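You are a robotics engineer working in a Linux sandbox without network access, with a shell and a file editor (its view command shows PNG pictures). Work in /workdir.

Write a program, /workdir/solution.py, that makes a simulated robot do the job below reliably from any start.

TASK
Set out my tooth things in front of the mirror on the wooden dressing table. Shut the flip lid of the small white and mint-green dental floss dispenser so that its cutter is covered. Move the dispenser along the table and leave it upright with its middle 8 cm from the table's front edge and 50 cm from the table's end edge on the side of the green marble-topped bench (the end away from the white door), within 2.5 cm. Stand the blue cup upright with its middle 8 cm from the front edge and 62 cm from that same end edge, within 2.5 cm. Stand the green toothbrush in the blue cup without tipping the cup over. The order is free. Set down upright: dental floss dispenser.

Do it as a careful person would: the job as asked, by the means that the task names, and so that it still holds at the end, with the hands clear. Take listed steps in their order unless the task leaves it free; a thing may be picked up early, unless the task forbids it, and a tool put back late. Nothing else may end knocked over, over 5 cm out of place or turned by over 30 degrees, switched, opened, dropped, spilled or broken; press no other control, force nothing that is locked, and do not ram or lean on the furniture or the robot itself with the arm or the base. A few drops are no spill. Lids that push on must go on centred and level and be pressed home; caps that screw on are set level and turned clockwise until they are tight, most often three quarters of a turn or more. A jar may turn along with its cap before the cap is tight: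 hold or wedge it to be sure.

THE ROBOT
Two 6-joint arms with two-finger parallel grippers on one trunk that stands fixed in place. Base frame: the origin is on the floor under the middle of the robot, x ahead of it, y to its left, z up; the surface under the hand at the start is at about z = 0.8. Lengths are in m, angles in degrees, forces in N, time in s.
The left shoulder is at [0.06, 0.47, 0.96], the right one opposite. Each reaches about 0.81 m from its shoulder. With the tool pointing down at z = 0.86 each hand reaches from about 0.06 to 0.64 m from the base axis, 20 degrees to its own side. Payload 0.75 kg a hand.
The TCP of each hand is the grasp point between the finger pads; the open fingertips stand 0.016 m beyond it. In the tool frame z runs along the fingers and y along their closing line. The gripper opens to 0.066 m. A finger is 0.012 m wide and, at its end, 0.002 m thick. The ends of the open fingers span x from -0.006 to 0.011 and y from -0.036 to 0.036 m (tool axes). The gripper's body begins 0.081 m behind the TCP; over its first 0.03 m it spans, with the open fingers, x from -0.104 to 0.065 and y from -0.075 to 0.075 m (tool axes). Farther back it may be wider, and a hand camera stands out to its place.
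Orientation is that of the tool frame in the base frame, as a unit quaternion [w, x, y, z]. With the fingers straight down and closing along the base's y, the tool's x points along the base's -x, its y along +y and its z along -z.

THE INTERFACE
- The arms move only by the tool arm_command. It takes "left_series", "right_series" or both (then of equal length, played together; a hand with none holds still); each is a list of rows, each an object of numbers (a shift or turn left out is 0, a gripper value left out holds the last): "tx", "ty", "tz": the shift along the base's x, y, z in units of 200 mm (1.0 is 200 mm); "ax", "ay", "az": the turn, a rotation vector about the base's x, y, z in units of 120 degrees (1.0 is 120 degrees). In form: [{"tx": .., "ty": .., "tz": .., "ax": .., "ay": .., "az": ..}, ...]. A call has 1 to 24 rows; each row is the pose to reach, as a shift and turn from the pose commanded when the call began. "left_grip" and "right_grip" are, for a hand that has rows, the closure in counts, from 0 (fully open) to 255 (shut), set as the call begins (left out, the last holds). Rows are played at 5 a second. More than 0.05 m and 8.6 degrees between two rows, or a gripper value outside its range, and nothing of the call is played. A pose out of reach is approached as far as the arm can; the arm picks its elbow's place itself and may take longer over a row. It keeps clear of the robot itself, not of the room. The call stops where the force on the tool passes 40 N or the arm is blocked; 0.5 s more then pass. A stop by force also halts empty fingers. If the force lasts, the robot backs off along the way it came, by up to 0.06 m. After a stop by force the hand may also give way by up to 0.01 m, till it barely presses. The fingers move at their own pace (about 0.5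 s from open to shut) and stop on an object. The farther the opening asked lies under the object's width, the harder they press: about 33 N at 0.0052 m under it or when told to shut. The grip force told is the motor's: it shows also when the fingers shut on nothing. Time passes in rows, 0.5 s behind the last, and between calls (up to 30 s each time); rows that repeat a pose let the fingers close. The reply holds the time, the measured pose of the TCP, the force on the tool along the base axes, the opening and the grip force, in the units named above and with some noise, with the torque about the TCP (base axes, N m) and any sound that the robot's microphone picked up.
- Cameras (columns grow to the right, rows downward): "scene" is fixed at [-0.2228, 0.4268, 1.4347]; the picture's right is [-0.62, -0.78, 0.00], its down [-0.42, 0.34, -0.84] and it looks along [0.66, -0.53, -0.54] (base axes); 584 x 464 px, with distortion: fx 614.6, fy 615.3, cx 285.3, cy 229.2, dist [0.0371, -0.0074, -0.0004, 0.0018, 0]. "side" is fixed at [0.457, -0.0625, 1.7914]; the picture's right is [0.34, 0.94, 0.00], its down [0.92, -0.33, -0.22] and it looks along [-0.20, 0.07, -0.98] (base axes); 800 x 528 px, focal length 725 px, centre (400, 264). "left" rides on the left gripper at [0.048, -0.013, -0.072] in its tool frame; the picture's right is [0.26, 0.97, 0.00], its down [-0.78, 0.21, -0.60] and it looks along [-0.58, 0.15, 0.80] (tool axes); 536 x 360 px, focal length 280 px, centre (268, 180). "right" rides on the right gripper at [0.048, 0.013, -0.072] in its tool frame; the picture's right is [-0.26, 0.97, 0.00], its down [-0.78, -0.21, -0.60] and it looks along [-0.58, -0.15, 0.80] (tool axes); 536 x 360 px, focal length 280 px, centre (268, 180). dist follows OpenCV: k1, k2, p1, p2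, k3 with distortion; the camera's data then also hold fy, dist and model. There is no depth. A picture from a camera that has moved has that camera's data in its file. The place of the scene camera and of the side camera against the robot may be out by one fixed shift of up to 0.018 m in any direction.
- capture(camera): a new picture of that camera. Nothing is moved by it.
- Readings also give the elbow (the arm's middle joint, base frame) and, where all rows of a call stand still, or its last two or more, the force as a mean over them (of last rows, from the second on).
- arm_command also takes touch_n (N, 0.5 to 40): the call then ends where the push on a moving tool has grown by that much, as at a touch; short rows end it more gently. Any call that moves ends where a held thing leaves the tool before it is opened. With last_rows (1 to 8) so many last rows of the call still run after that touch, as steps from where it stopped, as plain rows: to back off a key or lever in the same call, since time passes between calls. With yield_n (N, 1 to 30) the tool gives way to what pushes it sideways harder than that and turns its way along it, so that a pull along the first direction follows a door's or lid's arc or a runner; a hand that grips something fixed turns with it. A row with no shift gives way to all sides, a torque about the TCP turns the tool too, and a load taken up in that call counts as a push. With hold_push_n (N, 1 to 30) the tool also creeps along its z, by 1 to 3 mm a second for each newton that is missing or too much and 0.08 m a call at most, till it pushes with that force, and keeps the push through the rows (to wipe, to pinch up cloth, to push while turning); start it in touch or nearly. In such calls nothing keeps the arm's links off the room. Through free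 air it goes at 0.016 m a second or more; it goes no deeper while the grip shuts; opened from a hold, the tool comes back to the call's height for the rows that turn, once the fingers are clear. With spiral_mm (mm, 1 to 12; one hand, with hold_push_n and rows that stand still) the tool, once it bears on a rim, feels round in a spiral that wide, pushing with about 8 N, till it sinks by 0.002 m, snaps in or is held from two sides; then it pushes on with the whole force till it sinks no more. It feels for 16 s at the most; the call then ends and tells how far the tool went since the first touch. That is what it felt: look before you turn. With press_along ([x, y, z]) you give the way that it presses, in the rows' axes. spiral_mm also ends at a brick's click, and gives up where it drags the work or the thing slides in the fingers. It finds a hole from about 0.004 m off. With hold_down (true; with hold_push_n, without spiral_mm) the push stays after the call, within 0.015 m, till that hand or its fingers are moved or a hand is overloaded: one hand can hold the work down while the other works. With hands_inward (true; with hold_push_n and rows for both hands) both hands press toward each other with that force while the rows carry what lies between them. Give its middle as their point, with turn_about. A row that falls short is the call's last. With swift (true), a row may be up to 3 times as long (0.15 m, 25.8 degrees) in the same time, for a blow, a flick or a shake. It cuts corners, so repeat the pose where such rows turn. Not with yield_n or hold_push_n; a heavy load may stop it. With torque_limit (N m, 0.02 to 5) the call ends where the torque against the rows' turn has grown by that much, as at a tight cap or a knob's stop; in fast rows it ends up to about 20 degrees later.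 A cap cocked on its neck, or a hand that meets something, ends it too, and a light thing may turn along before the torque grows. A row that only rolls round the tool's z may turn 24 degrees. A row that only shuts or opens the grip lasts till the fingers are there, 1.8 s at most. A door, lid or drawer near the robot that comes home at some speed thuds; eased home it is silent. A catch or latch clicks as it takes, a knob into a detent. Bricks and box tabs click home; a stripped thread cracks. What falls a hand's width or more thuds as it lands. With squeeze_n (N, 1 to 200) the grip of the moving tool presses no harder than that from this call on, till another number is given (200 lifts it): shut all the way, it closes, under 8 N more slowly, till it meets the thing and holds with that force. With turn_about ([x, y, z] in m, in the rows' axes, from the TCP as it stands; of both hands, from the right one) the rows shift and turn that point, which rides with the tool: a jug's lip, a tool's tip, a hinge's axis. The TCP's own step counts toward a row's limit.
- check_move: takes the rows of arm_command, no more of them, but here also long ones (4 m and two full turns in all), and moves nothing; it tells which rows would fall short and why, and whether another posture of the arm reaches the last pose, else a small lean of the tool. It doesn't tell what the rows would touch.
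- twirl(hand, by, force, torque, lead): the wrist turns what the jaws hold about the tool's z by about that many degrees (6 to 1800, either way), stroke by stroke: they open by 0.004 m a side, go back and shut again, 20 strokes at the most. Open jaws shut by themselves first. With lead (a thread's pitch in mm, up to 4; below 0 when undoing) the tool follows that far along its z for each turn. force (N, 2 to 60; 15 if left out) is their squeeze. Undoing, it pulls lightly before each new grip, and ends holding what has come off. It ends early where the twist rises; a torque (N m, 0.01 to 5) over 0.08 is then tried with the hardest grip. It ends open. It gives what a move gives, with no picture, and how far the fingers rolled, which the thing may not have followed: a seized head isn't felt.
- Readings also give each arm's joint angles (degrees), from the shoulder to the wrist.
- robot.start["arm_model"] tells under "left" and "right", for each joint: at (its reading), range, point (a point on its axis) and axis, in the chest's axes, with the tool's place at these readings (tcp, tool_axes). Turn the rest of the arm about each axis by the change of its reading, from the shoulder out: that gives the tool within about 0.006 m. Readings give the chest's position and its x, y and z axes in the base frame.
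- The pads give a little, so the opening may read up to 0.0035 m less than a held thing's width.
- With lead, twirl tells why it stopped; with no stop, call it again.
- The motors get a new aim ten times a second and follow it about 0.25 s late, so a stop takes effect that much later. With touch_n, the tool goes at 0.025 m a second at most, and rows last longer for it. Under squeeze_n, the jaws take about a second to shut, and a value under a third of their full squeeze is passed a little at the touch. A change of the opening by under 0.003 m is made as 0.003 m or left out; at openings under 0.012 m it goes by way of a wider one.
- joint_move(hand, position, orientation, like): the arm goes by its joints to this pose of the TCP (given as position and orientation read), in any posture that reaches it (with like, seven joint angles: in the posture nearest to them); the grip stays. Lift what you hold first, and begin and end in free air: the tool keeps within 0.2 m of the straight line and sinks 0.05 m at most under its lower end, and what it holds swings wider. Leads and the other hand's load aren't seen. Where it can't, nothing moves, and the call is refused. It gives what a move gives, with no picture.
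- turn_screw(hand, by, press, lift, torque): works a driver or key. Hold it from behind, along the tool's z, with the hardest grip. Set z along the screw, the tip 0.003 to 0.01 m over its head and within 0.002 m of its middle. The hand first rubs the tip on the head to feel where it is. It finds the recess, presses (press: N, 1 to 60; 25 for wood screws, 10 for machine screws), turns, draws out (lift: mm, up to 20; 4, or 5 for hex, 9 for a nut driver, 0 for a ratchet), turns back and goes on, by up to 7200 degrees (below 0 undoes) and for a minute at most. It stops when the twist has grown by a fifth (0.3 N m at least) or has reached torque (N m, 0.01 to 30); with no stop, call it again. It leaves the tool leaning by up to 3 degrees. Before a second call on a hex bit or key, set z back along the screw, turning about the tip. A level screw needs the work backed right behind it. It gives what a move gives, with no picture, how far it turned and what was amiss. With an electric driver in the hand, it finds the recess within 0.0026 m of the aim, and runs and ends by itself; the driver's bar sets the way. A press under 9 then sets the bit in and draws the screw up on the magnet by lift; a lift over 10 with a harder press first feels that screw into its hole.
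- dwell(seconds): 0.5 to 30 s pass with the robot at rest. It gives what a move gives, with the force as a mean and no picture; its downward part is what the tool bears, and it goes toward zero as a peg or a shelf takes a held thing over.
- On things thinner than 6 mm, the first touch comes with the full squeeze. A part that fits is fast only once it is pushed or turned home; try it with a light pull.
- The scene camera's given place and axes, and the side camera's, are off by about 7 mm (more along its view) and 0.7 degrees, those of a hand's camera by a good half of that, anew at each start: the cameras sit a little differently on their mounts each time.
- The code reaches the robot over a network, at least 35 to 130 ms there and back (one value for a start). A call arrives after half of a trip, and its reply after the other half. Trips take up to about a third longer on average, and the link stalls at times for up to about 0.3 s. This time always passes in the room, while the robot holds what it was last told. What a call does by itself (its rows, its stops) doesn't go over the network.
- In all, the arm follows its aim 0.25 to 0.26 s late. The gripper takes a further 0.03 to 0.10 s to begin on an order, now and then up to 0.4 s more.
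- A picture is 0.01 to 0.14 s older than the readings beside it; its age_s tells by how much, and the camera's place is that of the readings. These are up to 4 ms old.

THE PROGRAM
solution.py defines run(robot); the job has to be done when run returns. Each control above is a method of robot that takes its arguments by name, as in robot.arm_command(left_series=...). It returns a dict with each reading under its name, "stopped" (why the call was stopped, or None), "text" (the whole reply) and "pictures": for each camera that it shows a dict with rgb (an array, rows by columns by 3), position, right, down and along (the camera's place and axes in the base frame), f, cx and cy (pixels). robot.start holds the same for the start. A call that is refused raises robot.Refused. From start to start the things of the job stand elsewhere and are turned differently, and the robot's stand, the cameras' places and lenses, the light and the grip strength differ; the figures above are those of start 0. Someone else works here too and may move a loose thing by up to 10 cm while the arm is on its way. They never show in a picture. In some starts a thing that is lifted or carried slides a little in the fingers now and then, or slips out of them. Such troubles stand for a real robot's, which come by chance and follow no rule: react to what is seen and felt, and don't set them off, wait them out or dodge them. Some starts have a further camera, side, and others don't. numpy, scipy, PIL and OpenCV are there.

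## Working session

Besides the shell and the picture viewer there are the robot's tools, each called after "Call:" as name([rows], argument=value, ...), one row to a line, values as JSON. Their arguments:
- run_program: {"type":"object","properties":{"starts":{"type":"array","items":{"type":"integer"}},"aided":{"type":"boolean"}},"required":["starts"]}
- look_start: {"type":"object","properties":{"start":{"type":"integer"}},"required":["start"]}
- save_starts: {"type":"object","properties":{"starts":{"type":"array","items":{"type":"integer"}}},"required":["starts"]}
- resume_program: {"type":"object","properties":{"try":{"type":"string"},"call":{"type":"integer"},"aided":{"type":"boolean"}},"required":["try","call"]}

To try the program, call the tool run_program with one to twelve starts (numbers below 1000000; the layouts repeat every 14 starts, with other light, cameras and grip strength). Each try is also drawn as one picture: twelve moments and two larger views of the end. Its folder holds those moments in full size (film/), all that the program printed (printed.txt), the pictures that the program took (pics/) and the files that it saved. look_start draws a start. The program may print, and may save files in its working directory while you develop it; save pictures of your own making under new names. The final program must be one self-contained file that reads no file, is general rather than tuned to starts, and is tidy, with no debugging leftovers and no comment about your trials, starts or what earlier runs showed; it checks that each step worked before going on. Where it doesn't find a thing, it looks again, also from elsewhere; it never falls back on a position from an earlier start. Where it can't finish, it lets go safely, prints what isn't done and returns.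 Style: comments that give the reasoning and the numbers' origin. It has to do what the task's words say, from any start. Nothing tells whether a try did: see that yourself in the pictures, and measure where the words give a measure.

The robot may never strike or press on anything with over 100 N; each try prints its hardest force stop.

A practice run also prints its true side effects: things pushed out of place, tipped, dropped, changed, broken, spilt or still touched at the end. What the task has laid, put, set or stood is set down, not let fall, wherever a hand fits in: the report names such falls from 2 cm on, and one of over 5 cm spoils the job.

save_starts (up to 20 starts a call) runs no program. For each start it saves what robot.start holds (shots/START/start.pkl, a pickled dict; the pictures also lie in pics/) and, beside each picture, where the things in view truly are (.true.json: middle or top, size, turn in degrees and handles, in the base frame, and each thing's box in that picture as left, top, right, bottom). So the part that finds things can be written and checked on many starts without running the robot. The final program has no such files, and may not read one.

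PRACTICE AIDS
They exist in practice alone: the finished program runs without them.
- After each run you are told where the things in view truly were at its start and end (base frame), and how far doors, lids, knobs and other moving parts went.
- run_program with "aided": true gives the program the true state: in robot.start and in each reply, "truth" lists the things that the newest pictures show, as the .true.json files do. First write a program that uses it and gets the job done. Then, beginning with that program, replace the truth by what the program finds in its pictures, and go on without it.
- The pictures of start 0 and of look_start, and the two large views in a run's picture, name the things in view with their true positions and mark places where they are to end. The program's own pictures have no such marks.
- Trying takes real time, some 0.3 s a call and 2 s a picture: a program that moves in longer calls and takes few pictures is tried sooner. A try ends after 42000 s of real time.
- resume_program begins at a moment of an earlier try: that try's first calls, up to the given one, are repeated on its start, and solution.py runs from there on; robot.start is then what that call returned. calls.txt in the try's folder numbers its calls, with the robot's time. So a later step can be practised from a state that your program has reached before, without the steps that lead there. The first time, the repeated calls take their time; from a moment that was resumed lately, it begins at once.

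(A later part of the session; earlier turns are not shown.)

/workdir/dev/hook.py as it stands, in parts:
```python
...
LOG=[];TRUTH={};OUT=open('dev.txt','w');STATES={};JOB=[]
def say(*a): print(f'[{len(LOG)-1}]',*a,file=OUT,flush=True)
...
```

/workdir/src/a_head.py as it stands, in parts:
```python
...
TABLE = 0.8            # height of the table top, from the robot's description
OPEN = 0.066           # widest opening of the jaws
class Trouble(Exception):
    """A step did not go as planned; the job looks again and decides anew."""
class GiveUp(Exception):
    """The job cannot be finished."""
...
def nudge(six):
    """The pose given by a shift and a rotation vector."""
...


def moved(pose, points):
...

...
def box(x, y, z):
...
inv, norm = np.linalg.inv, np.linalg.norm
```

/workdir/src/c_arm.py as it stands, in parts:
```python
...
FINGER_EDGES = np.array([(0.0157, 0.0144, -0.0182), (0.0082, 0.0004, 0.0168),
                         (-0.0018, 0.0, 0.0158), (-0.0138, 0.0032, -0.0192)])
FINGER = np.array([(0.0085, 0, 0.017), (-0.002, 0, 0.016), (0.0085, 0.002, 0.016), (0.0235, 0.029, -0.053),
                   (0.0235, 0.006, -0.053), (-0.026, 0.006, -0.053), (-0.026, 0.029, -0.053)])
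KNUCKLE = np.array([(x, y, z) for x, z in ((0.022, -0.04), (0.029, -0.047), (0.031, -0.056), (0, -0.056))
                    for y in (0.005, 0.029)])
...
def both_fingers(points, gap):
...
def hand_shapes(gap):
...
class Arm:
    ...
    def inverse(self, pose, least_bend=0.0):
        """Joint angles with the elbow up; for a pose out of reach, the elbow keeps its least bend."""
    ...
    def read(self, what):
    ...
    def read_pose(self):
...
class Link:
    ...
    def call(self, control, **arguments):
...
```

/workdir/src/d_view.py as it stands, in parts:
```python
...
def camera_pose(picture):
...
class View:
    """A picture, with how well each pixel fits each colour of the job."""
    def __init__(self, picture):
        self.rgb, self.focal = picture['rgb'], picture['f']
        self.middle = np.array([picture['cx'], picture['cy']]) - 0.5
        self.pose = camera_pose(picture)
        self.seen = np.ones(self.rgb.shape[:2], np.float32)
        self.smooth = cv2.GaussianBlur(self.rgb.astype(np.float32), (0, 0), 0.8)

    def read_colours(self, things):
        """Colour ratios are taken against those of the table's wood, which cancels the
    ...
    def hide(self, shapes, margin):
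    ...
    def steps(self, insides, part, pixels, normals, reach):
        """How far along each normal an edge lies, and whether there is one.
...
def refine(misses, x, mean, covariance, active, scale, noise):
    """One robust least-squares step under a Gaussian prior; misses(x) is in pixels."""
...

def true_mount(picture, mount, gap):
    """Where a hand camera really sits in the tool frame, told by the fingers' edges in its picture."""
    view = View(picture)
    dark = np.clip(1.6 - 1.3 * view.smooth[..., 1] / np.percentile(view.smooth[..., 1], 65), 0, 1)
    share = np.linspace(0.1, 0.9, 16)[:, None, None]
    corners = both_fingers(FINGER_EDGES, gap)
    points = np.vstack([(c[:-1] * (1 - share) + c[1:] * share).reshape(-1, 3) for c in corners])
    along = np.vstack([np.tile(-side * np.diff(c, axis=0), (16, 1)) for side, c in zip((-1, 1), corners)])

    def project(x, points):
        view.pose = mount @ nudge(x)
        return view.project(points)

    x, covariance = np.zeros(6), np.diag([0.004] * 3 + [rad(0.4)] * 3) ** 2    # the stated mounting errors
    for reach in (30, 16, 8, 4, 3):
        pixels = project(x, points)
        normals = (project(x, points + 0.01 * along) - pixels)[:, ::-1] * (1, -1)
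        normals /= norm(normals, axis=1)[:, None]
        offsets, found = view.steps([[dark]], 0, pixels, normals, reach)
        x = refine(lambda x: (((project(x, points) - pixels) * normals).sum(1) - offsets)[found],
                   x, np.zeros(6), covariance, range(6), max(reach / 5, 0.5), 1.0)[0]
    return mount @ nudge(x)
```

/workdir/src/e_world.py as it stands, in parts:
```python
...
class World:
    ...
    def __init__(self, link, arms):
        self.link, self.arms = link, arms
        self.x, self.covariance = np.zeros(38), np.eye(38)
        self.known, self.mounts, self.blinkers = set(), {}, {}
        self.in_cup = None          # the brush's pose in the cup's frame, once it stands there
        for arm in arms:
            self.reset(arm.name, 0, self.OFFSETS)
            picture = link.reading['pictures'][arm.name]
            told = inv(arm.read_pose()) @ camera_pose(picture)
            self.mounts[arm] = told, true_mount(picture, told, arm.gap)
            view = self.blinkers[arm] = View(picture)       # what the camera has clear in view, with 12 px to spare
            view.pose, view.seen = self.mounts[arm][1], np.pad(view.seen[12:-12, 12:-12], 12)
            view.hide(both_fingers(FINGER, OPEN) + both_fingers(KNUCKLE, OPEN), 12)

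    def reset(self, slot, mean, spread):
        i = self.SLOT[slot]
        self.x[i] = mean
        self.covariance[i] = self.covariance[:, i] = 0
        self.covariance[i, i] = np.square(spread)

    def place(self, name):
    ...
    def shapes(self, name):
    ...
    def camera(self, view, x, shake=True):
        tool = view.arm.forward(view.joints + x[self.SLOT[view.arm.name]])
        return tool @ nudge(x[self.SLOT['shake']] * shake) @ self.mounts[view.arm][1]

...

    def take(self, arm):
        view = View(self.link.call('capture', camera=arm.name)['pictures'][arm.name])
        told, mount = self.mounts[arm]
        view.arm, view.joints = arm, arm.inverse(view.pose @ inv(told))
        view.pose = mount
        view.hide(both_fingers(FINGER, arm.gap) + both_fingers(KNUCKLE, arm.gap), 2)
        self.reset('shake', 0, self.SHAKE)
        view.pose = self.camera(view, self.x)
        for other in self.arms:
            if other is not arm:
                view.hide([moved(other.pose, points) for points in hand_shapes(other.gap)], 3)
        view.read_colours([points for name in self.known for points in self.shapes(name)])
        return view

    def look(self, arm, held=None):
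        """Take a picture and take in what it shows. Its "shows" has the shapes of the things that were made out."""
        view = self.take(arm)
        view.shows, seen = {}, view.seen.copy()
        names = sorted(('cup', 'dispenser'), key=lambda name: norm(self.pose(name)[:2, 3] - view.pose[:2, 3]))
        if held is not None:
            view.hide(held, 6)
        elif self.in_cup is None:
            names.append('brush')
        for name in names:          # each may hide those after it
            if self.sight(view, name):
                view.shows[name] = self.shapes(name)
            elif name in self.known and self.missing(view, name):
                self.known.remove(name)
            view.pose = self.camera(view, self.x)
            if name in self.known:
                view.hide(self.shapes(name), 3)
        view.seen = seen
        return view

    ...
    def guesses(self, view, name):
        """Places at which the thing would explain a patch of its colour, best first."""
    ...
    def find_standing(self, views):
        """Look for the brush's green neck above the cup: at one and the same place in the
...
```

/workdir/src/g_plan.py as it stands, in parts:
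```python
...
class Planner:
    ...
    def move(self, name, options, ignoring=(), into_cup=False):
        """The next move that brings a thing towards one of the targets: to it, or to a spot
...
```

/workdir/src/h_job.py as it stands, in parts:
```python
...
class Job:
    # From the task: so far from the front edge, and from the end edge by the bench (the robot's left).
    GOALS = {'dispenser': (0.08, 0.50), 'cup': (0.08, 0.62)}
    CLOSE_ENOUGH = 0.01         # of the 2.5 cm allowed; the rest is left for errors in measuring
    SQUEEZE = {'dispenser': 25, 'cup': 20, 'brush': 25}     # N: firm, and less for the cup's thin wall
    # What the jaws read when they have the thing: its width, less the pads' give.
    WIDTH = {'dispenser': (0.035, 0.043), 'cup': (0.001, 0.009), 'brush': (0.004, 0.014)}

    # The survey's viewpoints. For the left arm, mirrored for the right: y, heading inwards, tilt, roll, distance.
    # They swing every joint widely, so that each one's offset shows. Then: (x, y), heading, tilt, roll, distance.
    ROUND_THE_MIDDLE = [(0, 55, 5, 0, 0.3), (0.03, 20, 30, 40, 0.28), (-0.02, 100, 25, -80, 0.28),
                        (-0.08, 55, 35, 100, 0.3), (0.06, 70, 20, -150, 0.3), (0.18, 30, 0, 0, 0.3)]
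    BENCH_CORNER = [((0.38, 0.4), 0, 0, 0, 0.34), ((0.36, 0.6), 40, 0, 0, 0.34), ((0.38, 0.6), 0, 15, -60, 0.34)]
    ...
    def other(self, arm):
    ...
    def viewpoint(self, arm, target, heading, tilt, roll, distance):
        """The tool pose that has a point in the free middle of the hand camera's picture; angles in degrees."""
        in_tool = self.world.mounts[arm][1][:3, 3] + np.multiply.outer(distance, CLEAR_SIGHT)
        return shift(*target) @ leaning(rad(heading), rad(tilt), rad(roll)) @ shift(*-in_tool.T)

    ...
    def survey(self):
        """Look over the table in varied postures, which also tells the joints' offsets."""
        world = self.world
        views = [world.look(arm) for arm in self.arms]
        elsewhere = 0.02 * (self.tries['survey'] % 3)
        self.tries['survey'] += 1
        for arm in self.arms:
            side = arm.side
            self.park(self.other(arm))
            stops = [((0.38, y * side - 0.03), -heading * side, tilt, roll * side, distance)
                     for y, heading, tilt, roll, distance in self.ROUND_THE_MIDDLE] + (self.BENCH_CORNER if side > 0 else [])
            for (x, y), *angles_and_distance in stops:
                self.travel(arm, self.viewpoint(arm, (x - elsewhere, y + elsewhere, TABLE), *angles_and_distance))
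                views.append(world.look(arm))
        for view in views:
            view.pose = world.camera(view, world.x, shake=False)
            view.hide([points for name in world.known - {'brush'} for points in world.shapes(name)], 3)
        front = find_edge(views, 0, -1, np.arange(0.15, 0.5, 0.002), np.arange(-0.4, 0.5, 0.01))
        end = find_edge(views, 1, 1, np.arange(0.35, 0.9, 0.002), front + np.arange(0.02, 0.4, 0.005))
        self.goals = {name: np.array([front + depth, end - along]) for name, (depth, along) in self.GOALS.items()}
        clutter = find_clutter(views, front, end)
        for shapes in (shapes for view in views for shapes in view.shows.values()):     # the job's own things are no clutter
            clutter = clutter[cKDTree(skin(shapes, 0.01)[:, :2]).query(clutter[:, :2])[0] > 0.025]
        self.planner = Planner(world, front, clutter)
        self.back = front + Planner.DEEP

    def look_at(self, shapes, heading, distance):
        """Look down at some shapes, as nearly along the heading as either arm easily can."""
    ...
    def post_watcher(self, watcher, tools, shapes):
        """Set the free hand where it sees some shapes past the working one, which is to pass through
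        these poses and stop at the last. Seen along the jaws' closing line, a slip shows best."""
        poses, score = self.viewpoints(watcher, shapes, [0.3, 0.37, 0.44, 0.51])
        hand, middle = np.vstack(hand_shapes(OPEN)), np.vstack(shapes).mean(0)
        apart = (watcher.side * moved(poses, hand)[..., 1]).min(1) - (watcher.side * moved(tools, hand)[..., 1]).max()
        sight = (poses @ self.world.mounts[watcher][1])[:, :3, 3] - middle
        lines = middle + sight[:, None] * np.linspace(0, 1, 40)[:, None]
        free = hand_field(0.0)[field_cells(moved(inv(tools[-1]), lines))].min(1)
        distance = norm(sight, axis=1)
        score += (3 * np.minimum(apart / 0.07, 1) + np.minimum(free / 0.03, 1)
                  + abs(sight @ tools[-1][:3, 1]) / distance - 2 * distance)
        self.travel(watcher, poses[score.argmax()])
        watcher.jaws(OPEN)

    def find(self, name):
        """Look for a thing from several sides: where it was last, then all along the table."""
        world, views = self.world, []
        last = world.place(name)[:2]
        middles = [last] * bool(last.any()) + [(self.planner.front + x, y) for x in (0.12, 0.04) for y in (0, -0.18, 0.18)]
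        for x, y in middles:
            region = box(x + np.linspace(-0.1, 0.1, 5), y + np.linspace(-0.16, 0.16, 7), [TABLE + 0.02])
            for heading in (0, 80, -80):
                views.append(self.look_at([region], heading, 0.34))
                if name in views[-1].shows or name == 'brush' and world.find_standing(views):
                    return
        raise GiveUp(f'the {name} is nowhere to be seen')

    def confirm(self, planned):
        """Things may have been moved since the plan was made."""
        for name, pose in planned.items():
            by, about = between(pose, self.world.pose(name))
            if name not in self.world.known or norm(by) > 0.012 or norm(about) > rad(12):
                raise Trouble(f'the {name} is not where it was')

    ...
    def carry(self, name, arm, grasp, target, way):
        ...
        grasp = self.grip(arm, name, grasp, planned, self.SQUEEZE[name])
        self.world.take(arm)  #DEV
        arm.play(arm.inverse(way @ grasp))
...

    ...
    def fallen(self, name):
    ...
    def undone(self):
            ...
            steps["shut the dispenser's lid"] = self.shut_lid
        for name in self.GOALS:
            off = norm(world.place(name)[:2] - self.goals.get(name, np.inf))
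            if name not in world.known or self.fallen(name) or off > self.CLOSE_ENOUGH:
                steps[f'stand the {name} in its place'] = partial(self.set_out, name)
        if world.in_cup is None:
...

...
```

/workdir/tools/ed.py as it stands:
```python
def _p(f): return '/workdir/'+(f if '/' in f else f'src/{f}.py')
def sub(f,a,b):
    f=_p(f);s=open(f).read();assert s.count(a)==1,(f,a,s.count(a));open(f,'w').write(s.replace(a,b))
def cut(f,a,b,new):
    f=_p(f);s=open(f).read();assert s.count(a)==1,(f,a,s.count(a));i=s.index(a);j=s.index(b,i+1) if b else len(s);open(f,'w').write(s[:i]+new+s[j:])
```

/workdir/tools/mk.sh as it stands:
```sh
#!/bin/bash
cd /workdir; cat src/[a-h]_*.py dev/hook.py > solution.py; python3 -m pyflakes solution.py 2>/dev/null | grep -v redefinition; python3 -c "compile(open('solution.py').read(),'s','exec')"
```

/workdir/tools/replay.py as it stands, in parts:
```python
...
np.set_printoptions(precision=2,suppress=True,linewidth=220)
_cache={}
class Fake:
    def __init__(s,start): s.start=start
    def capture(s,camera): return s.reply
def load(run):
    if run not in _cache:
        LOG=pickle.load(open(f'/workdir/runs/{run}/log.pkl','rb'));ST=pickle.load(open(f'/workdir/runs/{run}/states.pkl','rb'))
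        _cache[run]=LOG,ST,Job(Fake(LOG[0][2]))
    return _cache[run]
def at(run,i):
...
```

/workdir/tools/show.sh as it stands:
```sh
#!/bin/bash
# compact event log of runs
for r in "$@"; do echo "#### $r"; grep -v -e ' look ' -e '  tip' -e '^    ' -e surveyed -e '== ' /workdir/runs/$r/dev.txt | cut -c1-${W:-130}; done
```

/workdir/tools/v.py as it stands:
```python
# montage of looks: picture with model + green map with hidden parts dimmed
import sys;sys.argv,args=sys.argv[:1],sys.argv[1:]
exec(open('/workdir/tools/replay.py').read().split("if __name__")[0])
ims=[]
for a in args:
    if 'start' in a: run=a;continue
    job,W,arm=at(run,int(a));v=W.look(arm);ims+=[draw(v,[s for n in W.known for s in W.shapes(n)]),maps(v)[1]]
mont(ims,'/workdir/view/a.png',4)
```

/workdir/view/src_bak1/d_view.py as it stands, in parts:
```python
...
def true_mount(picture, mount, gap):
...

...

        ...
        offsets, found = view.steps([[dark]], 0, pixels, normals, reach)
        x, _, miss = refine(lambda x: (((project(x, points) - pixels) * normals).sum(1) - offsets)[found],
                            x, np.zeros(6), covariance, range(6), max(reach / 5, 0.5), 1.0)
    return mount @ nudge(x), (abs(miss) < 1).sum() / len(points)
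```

View /workdir/view/a.png

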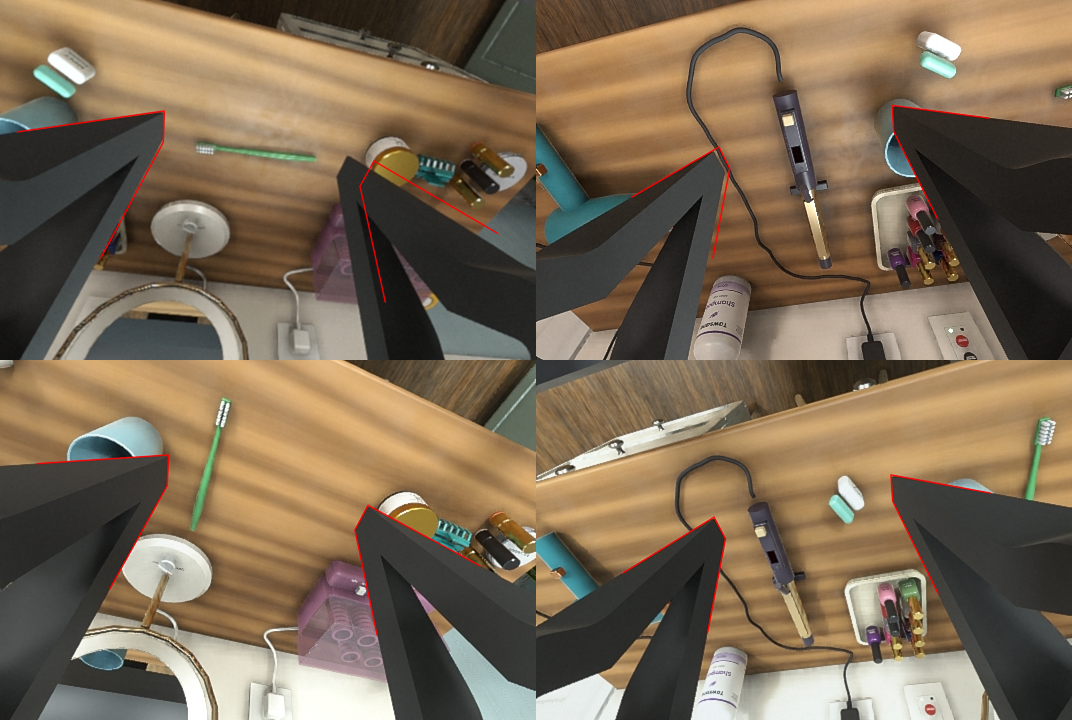

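```bash
cd /workdir; cat > /tmp/m2.py <<'E'
import sys;sys.argv,args=sys.argv[:1],sys.argv[1:]
from multiprocessing import Pool
exec(open('/workdir/tools/replay.py').read().split("if __name__")[0])
import os
cv2.setNumThreads(1)
def tm(pics, mount, gap, reaches):
    view = View(dict(pics[0], rgb=np.mean([p['rgb'] for p in pics],0)))
    dark = np.clip(1.6 - 1.3 * view.smooth[..., 1] / np.percentile(view.smooth[..., 1], 65), 0, 1)
    share = np.linspace(0.1, 0.9, 16)[:, None, None]
    corners = both_fingers(FINGER_EDGES, gap)
    points = np.vstack([(c[:-1] * (1 - share) + c[1:] * share).reshape(-1, 3) for c in corners])
    along = np.vstack([np.tile(-side * np.diff(c, axis=0), (16, 1)) for side, c in zip((-1, 1), corners)])
    def project(x, points):
        view.pose = mount @ nudge(x)
        return view.project(points)
    x, covariance = np.zeros(6), np.diag([0.004] * 3 + [rad(0.4)] * 3) ** 2
    for reach in reaches:
        pixels = project(x, points)
        normals = (project(x, points + 0.01 * along) - pixels)[:, ::-1] * (1, -1)
        normals /= norm(normals, axis=1)[:, None]
        offsets, found = view.steps([[dark]], 0, pixels, normals, reach)
        x,_,miss = refine(lambda x: (((project(x, points) - pixels) * normals).sum(1) - offsets)[found],
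                   x, np.zeros(6), covariance, range(6), max(reach / 5, 0.5), 1.0)
    return x,(abs(miss)<1).sum()/len(points),view
def one(run):
    try: LOG=pickle.load(open(f'/workdir/runs/{run}/log.pkl','rb'))
    except Exception: return []
    st=LOG[0][2];job=Job(Fake(st));out=[]
    for arm in job.arms:
        pics=[o['pictures'][arm.name] for c,kw,o in LOG[:56] if c=='capture' and kw['camera']==arm.name]
        if len(pics)<5: continue
        told,m=job.world.mounts[arm];d=inv(told)@m
        x,q,v=tm(pics,told,arm.gap,(45,30,16,8,4,3))
        x1,q1,_=tm([st['pictures'][arm.name]],told,arm.gap,(30,16,8,4,3))
        out.append((run,arm.name,len(pics),x,q,x1,q1))
    return out
runs=sorted(r for r in os.listdir('/workdir/runs') if int(r[:3])>=10)
with Pool(os.cpu_count()) as p: R=sum(p.map(one,runs),[])
print(len(R),'q min',np.percentile([r[4] for r in R],[0,5,50]),'old',np.percentile([r[6] for r in R],[0,5,50]))
D=np.array([r[3]-r[5] for r in R])*([1e3]*3+[57]*3);print('median diff',np.median(D,0),'mad',np.median(abs(D),0));print('spread',np.std([r[3] for r in R],0)*([1e3]*3+[57]*3),np.abs([r[3] for r in R]).max(0)*([1e3]*3+[57]*3))
for r,d in zip(R,D):
    if norm(d[:3])>1.0 or r[4]<.85: print(r[0],r[1],r[2],r[3][:3]*1e3,'q %.2f'%r[4],'old',r[5][:3]*1e3,'%.2f'%r[6])
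E
time python3 /tmp/m2.py
```

```text
92 q min [0.76 0.82 0.99] old [0.34 0.65 0.82]
median diff [ 0.03 -0.05  0.05 -0.01 -0.01 -0.  ] mad [0.07 0.05 0.05 0.02 0.03 0.01]
spread [2.45 2.45 4.45 0.17 0.13 0.28] [ 8.02  7.73 11.71  0.4   0.44  0.68]
011_start5 right 9 [-2.47 -4.4   1.13] q 0.82 old [-2.61 -4.33  1.07] 0.84
012_start11 right 11 [  4.03  -2.31 -11.71] q 0.79 old [  3.9   -2.31 -11.76] 0.83
012_start5 left 14 [0.68 3.39 0.85] q 0.82 old [0.61 3.44 0.86] 0.79
013_start5 right 10 [-2.5  -4.4   1.14] q 0.78 old [-2.61 -4.33  1.07] 0.84
016_start1 right 10 [2.39 3.25 0.69] q 0.84 old [2.2  3.24 0.55] 0.59
016_start12 left 13 [ 8.02  0.31 -1.78] q 0.76 old [ 8.13  0.31 -1.68] 0.89
016_start3 left 14 [0.1  0.87 3.04] q 0.81 old [0.19 0.92 3.01] 0.89
020_start89 left 10 [ 5.02 -2.6  -3.  ] q 0.94 old [ 0.59 -5.84 10.09] 0.34
020_start89 right 7 [ 0.7  -1.22 -3.79] q 0.84 old [-0.51  0.03 -7.55] 0.68
real	0m3.745s
user	0m4.512s
sys	0m1.916s
```

```bash
cd /workdir; cat > /tmp/e.py <<'E'
exec(open('/workdir/tools/ed.py').read())
sub('d_view','''        self.rgb, self.focal = picture['rgb'], picture['f']
''','''        self.picture, self.rgb, self.focal = picture, picture['rgb'], picture['f']
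''')
sub('d_view','''def true_mount(picture, mount, gap):
    """Where a hand camera really sits in the tool frame, told by the fingers' edges in its picture."""
    view = View(picture)
''','''def true_mount(view, mount, gap):
    """Where a hand camera really sits in the tool frame, told by the fingers' edges in its view."""
''')
sub('d_view','for reach in (30, 16, 8, 4, 3):','for reach in (45, 30, 16, 8, 4, 3):')
sub('d_view','''        x = refine(lambda x: (((project(x, points) - pixels) * normals).sum(1) - offsets)[found],
                   x, np.zeros(6), covariance, range(6), max(reach / 5, 0.5), 1.0)[0]
''','''        x, _, miss = refine(lambda x: (((project(x, points) - pixels) * normals).sum(1) - offsets)[found],
                            x, np.zeros(6), covariance, range(6), max(reach / 5, 0.5), 1.0)
    say('mount', x[:3] * 1000, (abs(miss) < 1.5).sum() / len(points))  #DEV
    if (abs(miss) < 1.5).sum() < 0.6 * len(points):     # one finger alone would give half
        raise Trouble("the fingers cannot be made out")
''')
cut('e_world','        self.known, self.mounts, self.blinkers','    def reset(','''        self.known, self.blinkers = set(), {}
        self.in_cup = None          # the brush's pose in the cup's frame, once it stands there
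        self.told = {arm: inv(arm.read_pose()) @ camera_pose(link.reading['pictures'][arm.name]) for arm in arms}
        self.mounts = dict(self.told)       # the cameras' poses in the tool frames
        for arm in arms:
            self.reset(arm.name, 0, self.OFFSETS)

    def find_mount(self, arm, views):
        """In the mean of pictures from several places the room blurs away, and only the fingers stay sharp."""
        view = self.blinkers[arm] = View(dict(views[0].picture, rgb=np.mean([view.rgb for view in views], 0)))
        view.pose = self.mounts[arm] = true_mount(view, self.told[arm], views[0].gap)
        view.seen = np.pad(view.seen[12:-12, 12:-12], 12)       # what it has clear in view, with 12 px to spare
        view.hide(both_fingers(FINGER, OPEN) + both_fingers(KNUCKLE, OPEN), 12)

''')
sub('e_world','@ self.mounts[view.arm][1]','@ self.mounts[view.arm]')
cut('e_world','    def take(self, arm):','        view.shows, seen','''    def shoot(self, arm):
        """Take a picture, with the readings that belong to it."""
        view = View(self.link.call('capture', camera=arm.name)['pictures'][arm.name])
        view.arm, view.gap, view.joints = arm, arm.gap, arm.inverse(view.pose @ inv(self.told[arm]))
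        view.pose = self.camera(view, self.x, shake=False)
        view.hide([moved(other.pose, points) for other in self.arms if other is not arm for points in hand_shapes(other.gap)], 3)
        return view

    def look(self, arm, held=None):
        return self.take_in(self.shoot(arm), held)

    def take_in(self, view, held=None):
        """Learn what a picture shows. Its "shows" then has the shapes of the things that were made out."""
        view.pose = self.mounts[view.arm]
        view.hide(both_fingers(FINGER, view.gap) + both_fingers(KNUCKLE, view.gap), 2)
        self.reset('shake', 0, self.SHAKE)
        view.pose = self.camera(view, self.x)
        view.read_colours([points for name in self.known for points in self.shapes(name)])
''')
sub('h_job','self.world.mounts[arm][1][:3, 3]','self.world.mounts[arm][:3, 3]')
sub('h_job','self.world.mounts[watcher][1])','self.world.mounts[watcher])')
sub('h_job','views = [world.look(arm) for arm in self.arms]','views = [world.shoot(arm) for arm in self.arms]')
sub('h_job','''                views.append(world.look(arm))
        for view in views:
''','''                views.append(world.shoot(arm))
            world.find_mount(arm, [view for view in views if view.arm is arm])
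        for view in views:
            world.take_in(view)
        for view in views:
''')
E
python3 /tmp/e.py; sed -i 's/world.take(arm)/world.shoot(arm)/' src/h_job.py; grep -n "take(\|mounts" src/* dev/*.py tools/*.py | cut -c1-170
```

```text
src/e_world.py:29:        self.mounts = dict(self.told)       # the cameras' poses in the tool frames
src/e_world.py:36:        view.pose = self.mounts[arm] = true_mount(view, self.told[arm], views[0].gap)
src/e_world.py:68:        return tool @ nudge(x[self.SLOT['shake']] * shake) @ self.mounts[view.arm]
src/e_world.py:88:        view.pose = self.mounts[view.arm]
src/h_job.py:58:        in_tool = self.world.mounts[arm][:3, 3] + np.multiply.outer(distance, CLEAR_SIGHT)
src/h_job.py:118:        sight = (poses @ self.world.mounts[watcher])[:, :3, 3] - middle
dev/e3.py:3:    P[:3,3]=target-P[:3,:3]@(W.mounts[arm][1][:3,3]+d*dist);return P
dev/e3.py:9:    v=W.take(arm);s=[n for n in names if W.sight(v,n)];say(arm.name,'saw',s,W.place('dispenser')*[1000,1000,57.3,57.3],tr('dispenser'),tr('lid').get('now'));r
dev/e6.py:3:    P[:3,3]=target-P[:3,:3]@(W.mounts[arm][1][:3,3]+d*dist);return P
dev/faults.py:11:    arm.jaws(gap);arm.link.call('dwell',seconds=1.0);arm.line(arm.pose@shift(z=-0.05),tries=1);JOB[0].world.take(arm)
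tools/mounts.py:1:# mount fits over start pictures: mounts.py [draw START..]
tools/mounts.py:16:        told,m=job.world.mounts[arm];d=inv(told)@m
tools/replay.py:42:        v=W.take(arm);im=draw(v,[s for n in W.known for s in W.shapes(n)]);ims+=[im]+maps(v)
tools/t7.py:14:            t=time.time();a=arms[kw['camera']];v=W.take(a,o['pictures'][a.name]);s=a.name[0]
tools/t8.py:14:        v=W.take(arms['left'],o['pictures']['left']);P=arms['right'].pose;s=4
tools/t9.py:14:            t=time.time();a=arms[kw['camera']];v=W.take(a,o['pictures'][a.name]);s=a.name[0];m=np.zeros(v.seen.shape,np.uint8)
```

```bash
cd /workdir; python3 - <<'E'
p='/workdir/tools/replay.py';s=open(p).read()
s=s.replace("""        _cache[run]=LOG,ST,Job(Fake(LOG[0][2]))
""","""        job=Job(Fake(LOG[0][2]));_cache[run]=LOG,ST,job
        n=next(i for i,(c,kw,o) in enumerate(LOG) if 'squeeze_n' in kw)
        for a in job.arms:
            vs=[View(o['pictures'][a.name]) for c,kw,o in LOG[:n] if c=='capture' and kw['camera']==a.name]
            vs[0].gap=OPEN;job.world.find_mount(a,vs)
""")
s=s.replace("_cache={}\n","_cache={}\ndef say(*a): pass\ndef take(W,arm):\n    v=W.shoot(arm);v.pose=W.mounts[arm];v.hide(both_fingers(FINGER,v.gap)+both_fingers(KNUCKLE,v.gap),2);v.pose=W.camera(v,W.x,False);v.read_colours([p for n in W.known for p in W.shapes(n)]);return v\n")
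s=s.replace("v=W.take(arm)","v=take(W,arm)")
open(p,'w').write(s)
E
sed -i 's/world.take(arm)/world.shoot(arm)/' dev/faults.py; grep -n "Job(\|World(\|mounts\|blinkers" tools/sim.py | cut -c1-200; python3 tools/slips.py 020_start80 020_start93 020_start89| cut -c1-200; cat tools/slips.py | head -30
```

```text
020_start80 [173-177] cup in right moved [8. 3. 4.] tilt 10.0; [244-245] brush shifted [40. 15.  7.]; [251-252] brush shifted [-13.  -9.   0.]
020_start93 [144-150] dispenser in left moved [-3.  2.  5.] tilt 3.0; [189-190] brush shifted [-50. -15.   0.]; [191-192] brush shifted [-8. -3.  0.]; [254-255] brush shifted [ 76. 102.   5.]; [277-28
020_start89 [126-130] dispenser in right moved [8. 5. 0.] tilt 2.0; [154-180] dispenser in right moved [ 1. -1. -4.] tilt 53.0; [213-215] dispenser in right moved [-2.  5.  0.] tilt 89.0; [361-362] di
# in-hand motion of held things by truth, and moves of things nobody held
import sys;sys.argv,runs=sys.argv[:1],sys.argv[1:]
exec(open('/workdir/tools/replay.py').read().split("if __name__")[0])
np.set_printoptions(precision=0,floatmode='fixed')
N={'cup':'rinse cup','dispenser':'dental floss box','brush':'toothbrush'}
for run in runs:
    LOG,ST,job=load(run);job.link.reading=dict(LOG[0][2]);x=ST[max(ST)]['x'];held={};last={};out=[]
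    for a in job.arms: a.offsets=x[World.SLOT[a.name]]
    for i,(c,kw,o) in enumerate(LOG):
        job.link.reading.update(o);T={t['name']:t for t in o.get('truth') or []}
        if o.get('stopped'): out.append(f'[{i}] STOP {o["stopped"][:60]}')
        for a in job.arms:
            g=kw.get(a.name+'_grip')
            if g is not None and a in held:
                n,rows=held.pop(a);r=np.array(rows)
                if len(r)>2:
                    d=r[:,1:4]-r[0,1:4];k=norm(d,axis=1).argmax();ang=r[:,4].max() if n!='brush' else 0
                    if norm(d[k])>4 or ang>3: out.append(f'[{int(r[0,0])}-{int(r[k,0])}] {n} in {a.name} moved {d[k]} tilt {ang}')
            if g==255:
                for n in N:
                    if N[n] in T and norm(a.pose[:3,3]-T[N[n]]['centre'])<{'cup':.06,'dispenser':.015,'brush':.035}[n]: held[a]=(n,[]);bias=np.r_[ST[max(k for k in ST if k<i)]['x'][World.SLOT[n]][:2]-T[N[n]]['centre'][:2],0]
            if a in held and N[held[a][0]] in T:
                t=T[N[held[a][0]]];held[a][1].append(np.r_[i,(inv(a.pose)@np.r_[t['centre']+bias,1])[:3]*1000,t.get('tilt',0)])
        for n in N:
            if N[n] in T:
                p=np.array(T[N[n]]['centre']);h=any(v[0]==n for v in held.values())
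                if n in last and not h and not last[n][1] and norm(p-last[n][0])>.008: out.append(f'[{last[n][2]}-{i}] {n} shifted {(p-last[n][0])*1000}')
                last[n]=p,h,i
    print(run,'; '.join(out));_cache.clear()
```

```bash
cd /workdir; bash tools/show.sh 020_start80 020_start93 | cut -c1-150; python3 tools/tb.py 020_start80 brush 238 256 | cut -c1-150; python3 tools/tb.py 020_start93 brush 186 194 | cut -c1-150;  python3 tools/tb.py 020_start93 brush 250 258 | cut -c1-150
```

```text
#### 020_start80
[55] edge 0.31600000000000017 128.2569361925125
[55] edge 0.6580000000000003 40.679425954818726
[55] plan dispenser 1s left head -32 tilt 30 to [ 376.0   80.0  818.0    0.0] lift 14
[70] grip left dispenser gap 0.0389 err [-1.6 -1.2  3.1]
[106] grip right dispenser gap 0.0389 err [-0.1  1.6  3.5]
[122] HEARD click
[132] plan dispenser 1s left head 90 tilt 0 to [ 396.0  158.0  818.0    0.0] lift 14
[146] grip left dispenser gap 0.0389 err [-0.8  0.2 -0.1]
[157] plan cup 0s right head 21 tilt 25 to [ 396.0   38.0  800.0    0.0] lift 14
[173] grip right cup gap 0.005 err [ 0.2 -0.8  0.1]
[190] plan brush 1s left head -1 tilt 0 to [ 381.7    9.2  895.4 -120.0] lift None
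[205] grip left brush gap 0.0101 err [ 1.0  1.3  0.3]
[210] true_grasp [ 0.0  0.0  1.0  1.0  1.0]  ['cup'] dist 0.23 mid off [-3.8 -1.4 -0.3]
[228] standing False 0.0 [0.383, 0.007, 0.888] -120.0 60
[231] standing True 1.0 [0.383, 0.007, 0.888] -120.0 60
[231] plan cup 0s left head -99 tilt 25 to [ 396.0   38.0  800.0    0.0] lift 14
[243] grip left cup gap 0.0045 err [-1.3  1.0 -0.7]
[260] standing False 0.0 [0.415, 0.018, 0.889] -45.0 81
[265] standing True 1.0 [0.415, 0.018, 0.889] -45.0 81
[267] END []
#### 020_start93
[55] edge 0.27600000000000013 41.76259754598141
[55] edge 0.6560000000000002 37.349900245666504
[55] plan dispenser 1s right head 115 tilt 0 to [ 336.0 -120.0  818.0  180.0] lift 14
[65] grip right dispenser gap 0.039 err [-0.5  1.0  0.8]
[100] grip left dispenser gap 0.0388 err [-0.8 -0.2  2.4]
[123] HEARD click
[132] plan dispenser 1s left head -89 tilt 30 to [ 356.0  156.0  818.0  180.0] lift 28
[144] grip left dispenser gap 0.039 err [ 1.1 -2.6 -1.6]
[156] plan cup 0s left head -100 tilt 4 to [ 356.0   36.0  800.0    0.0] lift 14
[170] grip left cup gap 0.0032 err [-0.5  0.9 -2.7]
[181] plan brush 1s left head 89 tilt 0 to [ 339.9   18.3  895.4 -135.0] lift None
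[191] TROUBLE the brush is not where it was
[200] standing False 0.0 [0.377, 0.101, 0.808] -179.0 0
[205] standing False 0.0 [0.377, 0.101, 0.808] -179.0 0
[210] standing False 0.0 [0.377, 0.101, 0.808] -179.0 0
[215] standing False 0.13317738 [0.377, 0.101, 0.808] -179.0 0
[218] standing False 0.0 [0.377, 0.101, 0.808] -179.0 0
[223] standing False 0.0 [0.377, 0.101, 0.808] -179.0 0
[228] standing False 0.0 [0.377, 0.101, 0.808] -179.0 0
[231] standing False 0.0 [0.377, 0.101, 0.808] -179.0 0
[234] standing False 0.0 [0.377, 0.101, 0.808] -179.0 0
[237] plan brush 2s left head -179 tilt 15 to [ 456.0  200.0  805.4 -120.0] lift 14
[253] grip left brush gap 0.01 err [ 0.5 -0.1 -0.4]
[264] plan brush 1s left head 60 tilt 15 to [ 345.2   14.0  895.4 -120.0] lift None
[277] grip left brush gap 0.01 err [-0.4 -0.5 -0.3]
[281] true_grasp [-6.0  0.0  1.0  1.0  0.8] changed ['cup'] dist 0.23 mid off [ 1.3  0.4  2.8]
[299] standing False 0.0 [0.344, 0.012, 0.889] -119.0 60
[302] standing False 0.0 [0.344, 0.012, 0.889] -119.0 60
[307] standing True 1.0 [0.344, 0.012, 0.889] -119.0 60
[309] END []
238 arm l t361 tip [424.  43. 887.] gap 30.0 [383.   7. 888.] -120.0 60 in tool [34. 41. 34.]
239 cap l t361 tip [424.  43. 887.] gap 30.0 [383.   7. 888.] -120.0 60 in tool [34. 41. 34.]
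240 arm l t363 tip [424.  30. 863.] gap 30.0 [384.   7. 888.] -119.0 60 in tool [33. 42.  6.]
241 arm l t364 tip [424.  29. 863.] gap 30.0 [384.   7. 888.] -119.0 60 in tool [32. 42.  5.]
242 arm l t364 tip [424.  28. 863.] gap 30.0 [384.   7. 888.] -119.0 60 in tool [32. 42.  5.]
243 arm l t367 tip [425.  28. 864.] gap 4.5 [387.  14. 889.] -123.0 61 in tool [25. 40.  1.]
244 cap l t367 tip [425.  28. 864.] gap 4.5 [387.  14. 889.] -123.0 61 in tool [25. 40.  1.]
245 arm l t369 tip [431.  36. 874.] gap 4.2 [427.  29. 896.] -25.0 94 in tool [19.  5. -1.]
246 arm l t370 tip [430.  38. 871.] gap 4.2 [426.  31. 894.] -26.0 94 in tool [19.  5. -1.]
247 cap l t370 tip [430.  38. 871.] gap 4.2 [426.  31. 894.] -26.0 94 in tool [19.  5. -1.]
248 arm l t371 tip [429.  37. 868.] gap 4.2 [426.  30. 890.] -25.0 94 in tool [19.  5. -1.]
249 arm l t372 tip [430.  36. 866.] gap 4.2 [427.  29. 889.] -25.0 94 in tool [19.  5. -1.]
250 arm l t373 tip [431.  35. 866.] gap 4.2 [428.  29. 888.] -26.0 94 in tool [18.  4. -1.]
251 arm l t374 tip [431.  34. 866.] gap 4.2 [428.  27. 889.] -25.0 94 in tool [19.  4. -1.]
252 arm l t375 tip [431.  34. 866.] gap 30.2 [415.  18. 889.] -45.0 81 in tool [27. 17.  4.]
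253 arm l t377 tip [435.  60. 913.] gap 30.2 [415.  18. 889.] -45.0 81 in tool [29. 18. 57.]
254 cap l t377 tip [435.  60. 913.] gap 30.2 [415.  18. 889.] -45.0 81 in tool [29. 18. 57.]
255 arm l t382 tip [ 361.  192. 1043.] gap 30.2 [415.  18. 889.] -45.0 81 in tool [-39. -76. 239.]
256 arm l t383 tip [ 337.  231. 1061.] gap 30.2 [415.  18. 889.] -45.0 81 in tool [-76. -74. 280.]
186 arm l t268 tip [408. 112. 917.] gap 30.4 [441. 120. 808.] -180.0 0 in tool [-21.  28. 125.]
187 arm l t271 tip [422. 119. 915.] gap 30.4 [441. 120. 808.] -180.0 0 in tool [-15.  -0. 123.]
188 arm l t272 tip [426. 121. 864.] gap 30.4 [441. 120. 808.] -180.0 0 in tool [-11.  -1.  72.]
189 cap l t272 tip [426. 121. 864.] gap 30.4 [441. 120. 808.] -180.0 0 in tool [-11.  -1.  72.]
190 arm l t273 tip [422. 119. 830.] gap 30.4 [391. 105. 808.] -179.0 0 in tool [ 34. -14.  38.]
191 cap l t273 tip [422. 119. 830.] gap 30.4 [385. 104. 808.] -179.0 0 in tool [ 40. -16.  38.]
192 arm l t277 tip [420. 119. 862.] gap 30.4 [377. 101. 808.] -179.0 0 in tool [ 45. -19.  70.]
193 arm r t278 tip [ 411. -132. 1055.] gap 66.0 [377. 101. 808.] -179.0 0 in tool [-83. -52. 343.]
194 arm r t281 tip [ 247. -419. 1097.] gap 66.0 [377. 101. 808.] -179.0 0 in tool [-138.  514.  310.]
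250 arm l t377 tip [419. 102. 802.] gap 28.0 [377. 101. 808.] -179.0 0 in tool [-39.   1.  21.]
251 arm l t378 tip [420. 101. 802.] gap 28.8 [377. 101. 808.] -179.0 0 in tool [-40.  -0.  21.]
252 arm l t378 tip [420. 101. 802.] gap 28.8 [377. 101. 808.] -179.0 0 in tool [-40.  -0.  21.]
253 arm l t380 tip [421. 102. 802.] gap 10.0 [377. 101. 808.] -179.0 0 in tool [-41.   0.  21.]
254 cap l t380 tip [421. 102. 802.] gap 10.0 [377. 101. 808.] -179.0 0 in tool [-41.   0.  21.]
255 arm l t384 tip [476. 237. 808.] gap 10.0 [453. 203. 813.] -120.0 1 in tool [-38.  -3.  21.]
256 arm l t385 tip [476. 235. 809.] gap 10.0 [453. 201. 815.] -119.0 0 in tool [-38.  -3.  21.]
257 cap l t385 tip [476. 235. 809.] gap 10.0 [453. 201. 815.] -119.0 0 in tool [-38.  -3.  21.]
258 arm l t386 tip [477. 234. 804.] gap 10.0 [454. 200. 811.] -119.0 0 in tool [-39.  -3.  20.]
```

```bash
cd /workdir; grep -e ' look ' runs/020_start80/dev.txt | sed -n '/^\[1[6-9]/,$p' | grep -o -e '^\[[0-9]*\]  look [a-z]*' -e 'cup \[[^|]*' | paste -sd' ' | sed 's/ \(\[[0-9]*\]  look\)/\n\1/g' | cut -c1-130; python3 tools/v.py 020_start93 191 200 205 210 215 218
```

```text
[167]  look right cup [470.9 -77.4   0.0   0.0  -0.0] [0.474, -0.078, 0.843] 0.0 0 
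[169]  look right cup [470.6 -77.8   0.0   0.0  -0.0] [0.474, -0.078, 0.843] 0.0 0 
[184]  look right
[190]  look right cup [ 392.9   28.6    0.0    0.0    0.0] [0.396, 0.028, 0.843] -29.0 0 
[197]  look left
[199]  look left
[210]  look right cup [ 392.4   28.9    0.0    0.0    0.0] [0.396, 0.028, 0.843] -29.0 0
[228]  look left cup [392.3  28.7   0.0   0.0  -0.0] [0.396, 0.027, 0.843] -29.0 0
[231]  look left cup [392.3  28.5   0.0   0.0  -0.0] [0.396, 0.027, 0.843] -29.0 0
[237]  look left cup [391.9  28.8   0.0   0.0  -0.0] [0.396, 0.027, 0.843] -29.0 0 
[239]  look left cup [391.8  28.9   0.0   0.0  -0.0] [0.396, 0.027, 0.843] -29.0 0 
[254]  look left cup [395.8  38.8  -0.1   0.0   0.0] [0.4, 0.037, 0.843] -37.0 0 
[260]  look left cup [395.9  38.7  -0.1   0.0  -0.0] [0.4, 0.037, 0.843] -37.0 0
[265]  look right cup [395.9  38.2  -0.1   0.0   0.0] [0.4, 0.037, 0.843] -37.0 0 
```

View /workdir/view/a.png

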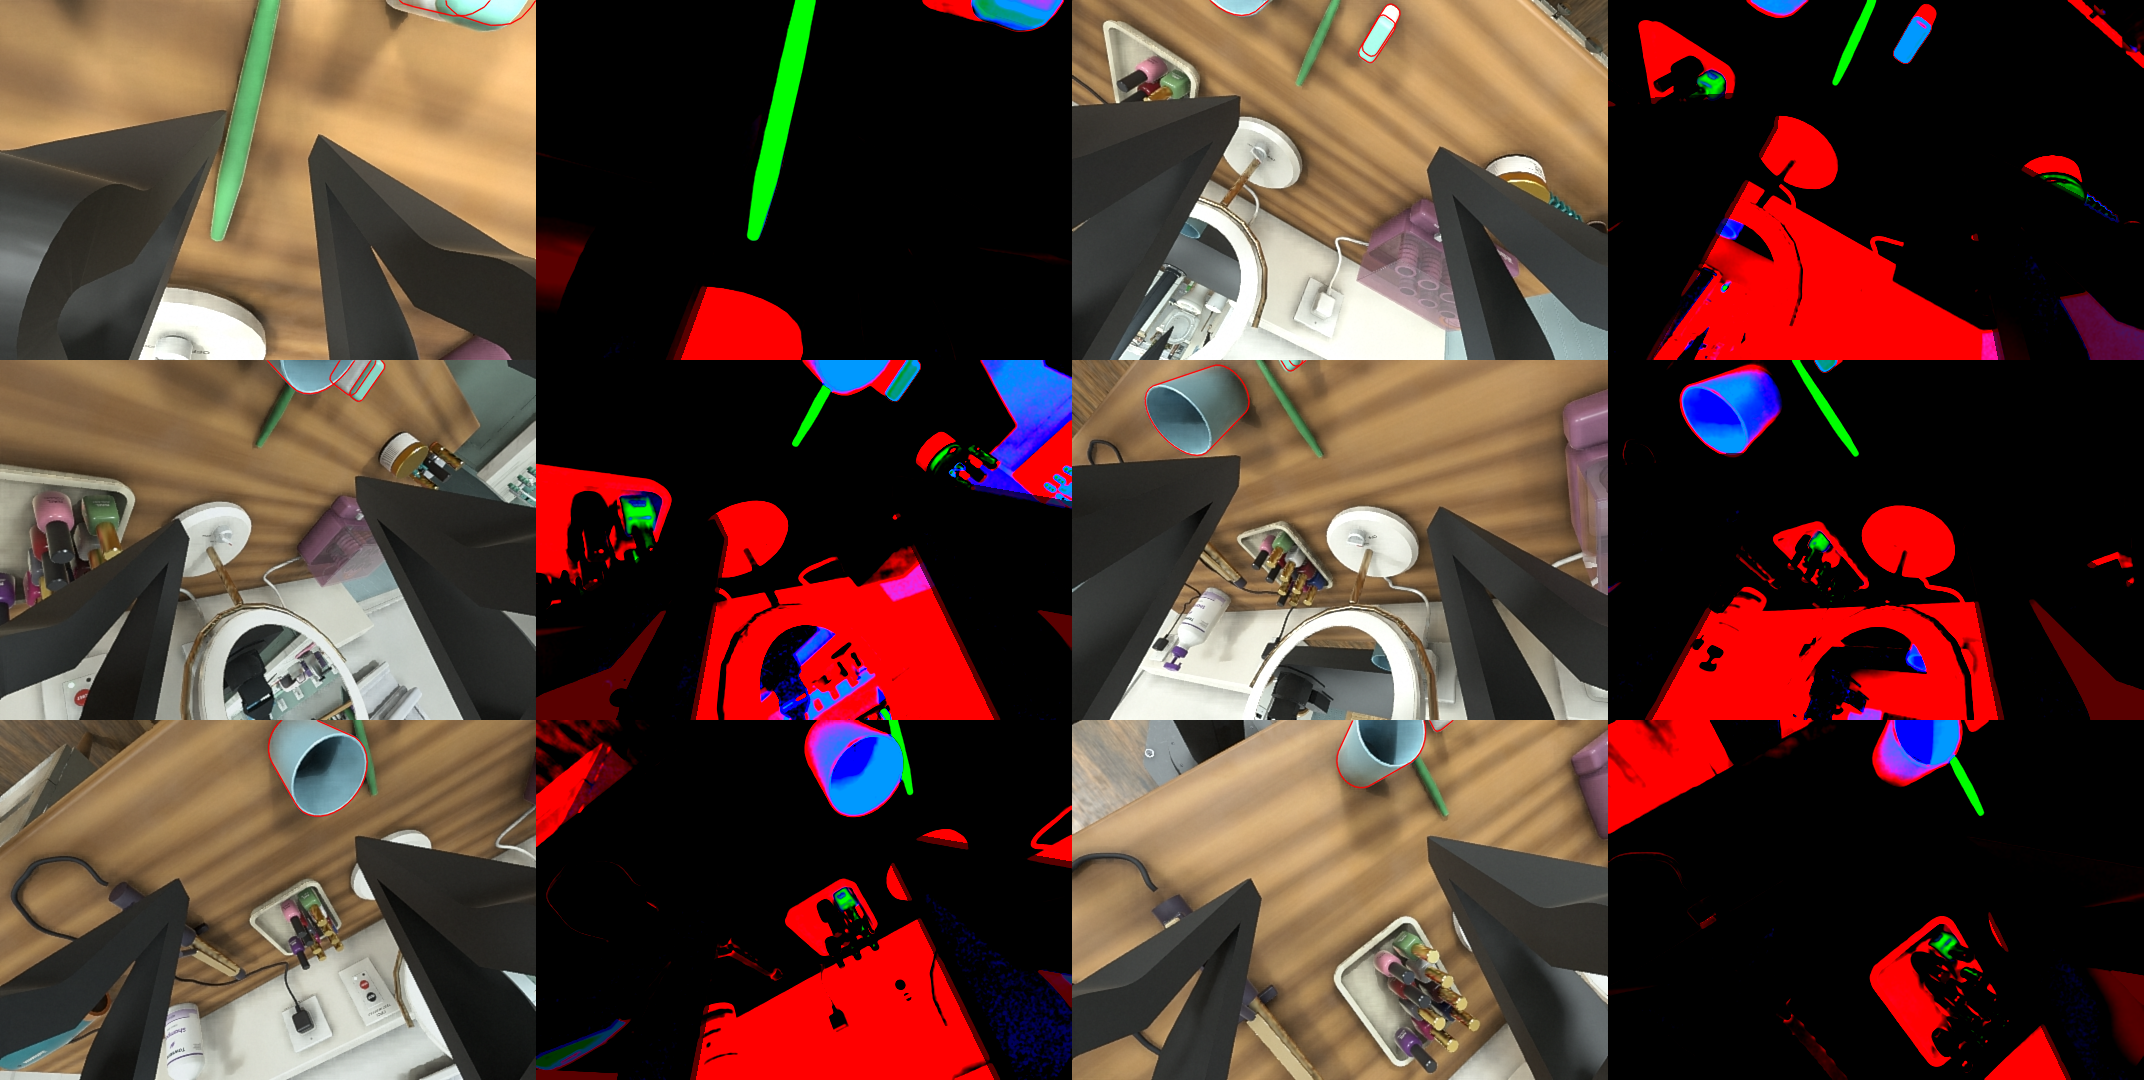

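```bash
cd /workdir; cat > /tmp/e.py <<'E'
exec(open('/workdir/tools/ed.py').read())
cut('h_job','    def find(self, name):','    def confirm(','''    def find(self, name):
        """Look for a thing from several sides: where it was last, then all along the table.
        A glimpse of its colour gets a second look."""
        world, views = self.world, []

        def seen_round(middle, heading):
            region = box(np.linspace(-0.1, 0.1, 5), np.linspace(-0.16, 0.16, 7), [0.02]) + (*middle[:2], TABLE)
            views.append(self.look_at([region], heading, 0.34))
            return name in views[-1].shows or name == 'brush' and world.find_standing(views)

        last = world.place(name)[:2]
        for middle in [last] * bool(last.any()) + [(self.planner.front + x, y) for x in (0.12, 0.04) for y in (0, -0.18, 0.18)]:
            for heading in (0, 80, -80):
                if seen_round(middle, heading) or any(seen_round(at, heading) for at in world.guesses(views[-1], name)[:1]):
                    return
        raise GiveUp(f'the {name} is nowhere to be seen')

''')
sub('h_job','''    CLOSE_ENOUGH = 0.01         # of the 2.5 cm allowed; the rest is left for errors in measuring
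''','')
sub('h_job','''        for name in self.GOALS:
            off = norm(world.place(name)[:2] - self.goals.get(name, np.inf))
            if name not in world.known or self.fallen(name) or off > self.CLOSE_ENOUGH:
''','''        # Of the 2.5 cm allowed, half is left for errors in measuring; more while the things are still easy to move.
        close_enough = 0.009 if world.in_cup is None else 0.0125
        for name in self.GOALS:
            off = norm(world.place(name)[:2] - self.goals.get(name, np.inf))
            if name not in world.known or self.fallen(name) or off > close_enough:
''')
E
python3 /tmp/e.py; bash tools/mk.sh
```

```text
(no output)
```

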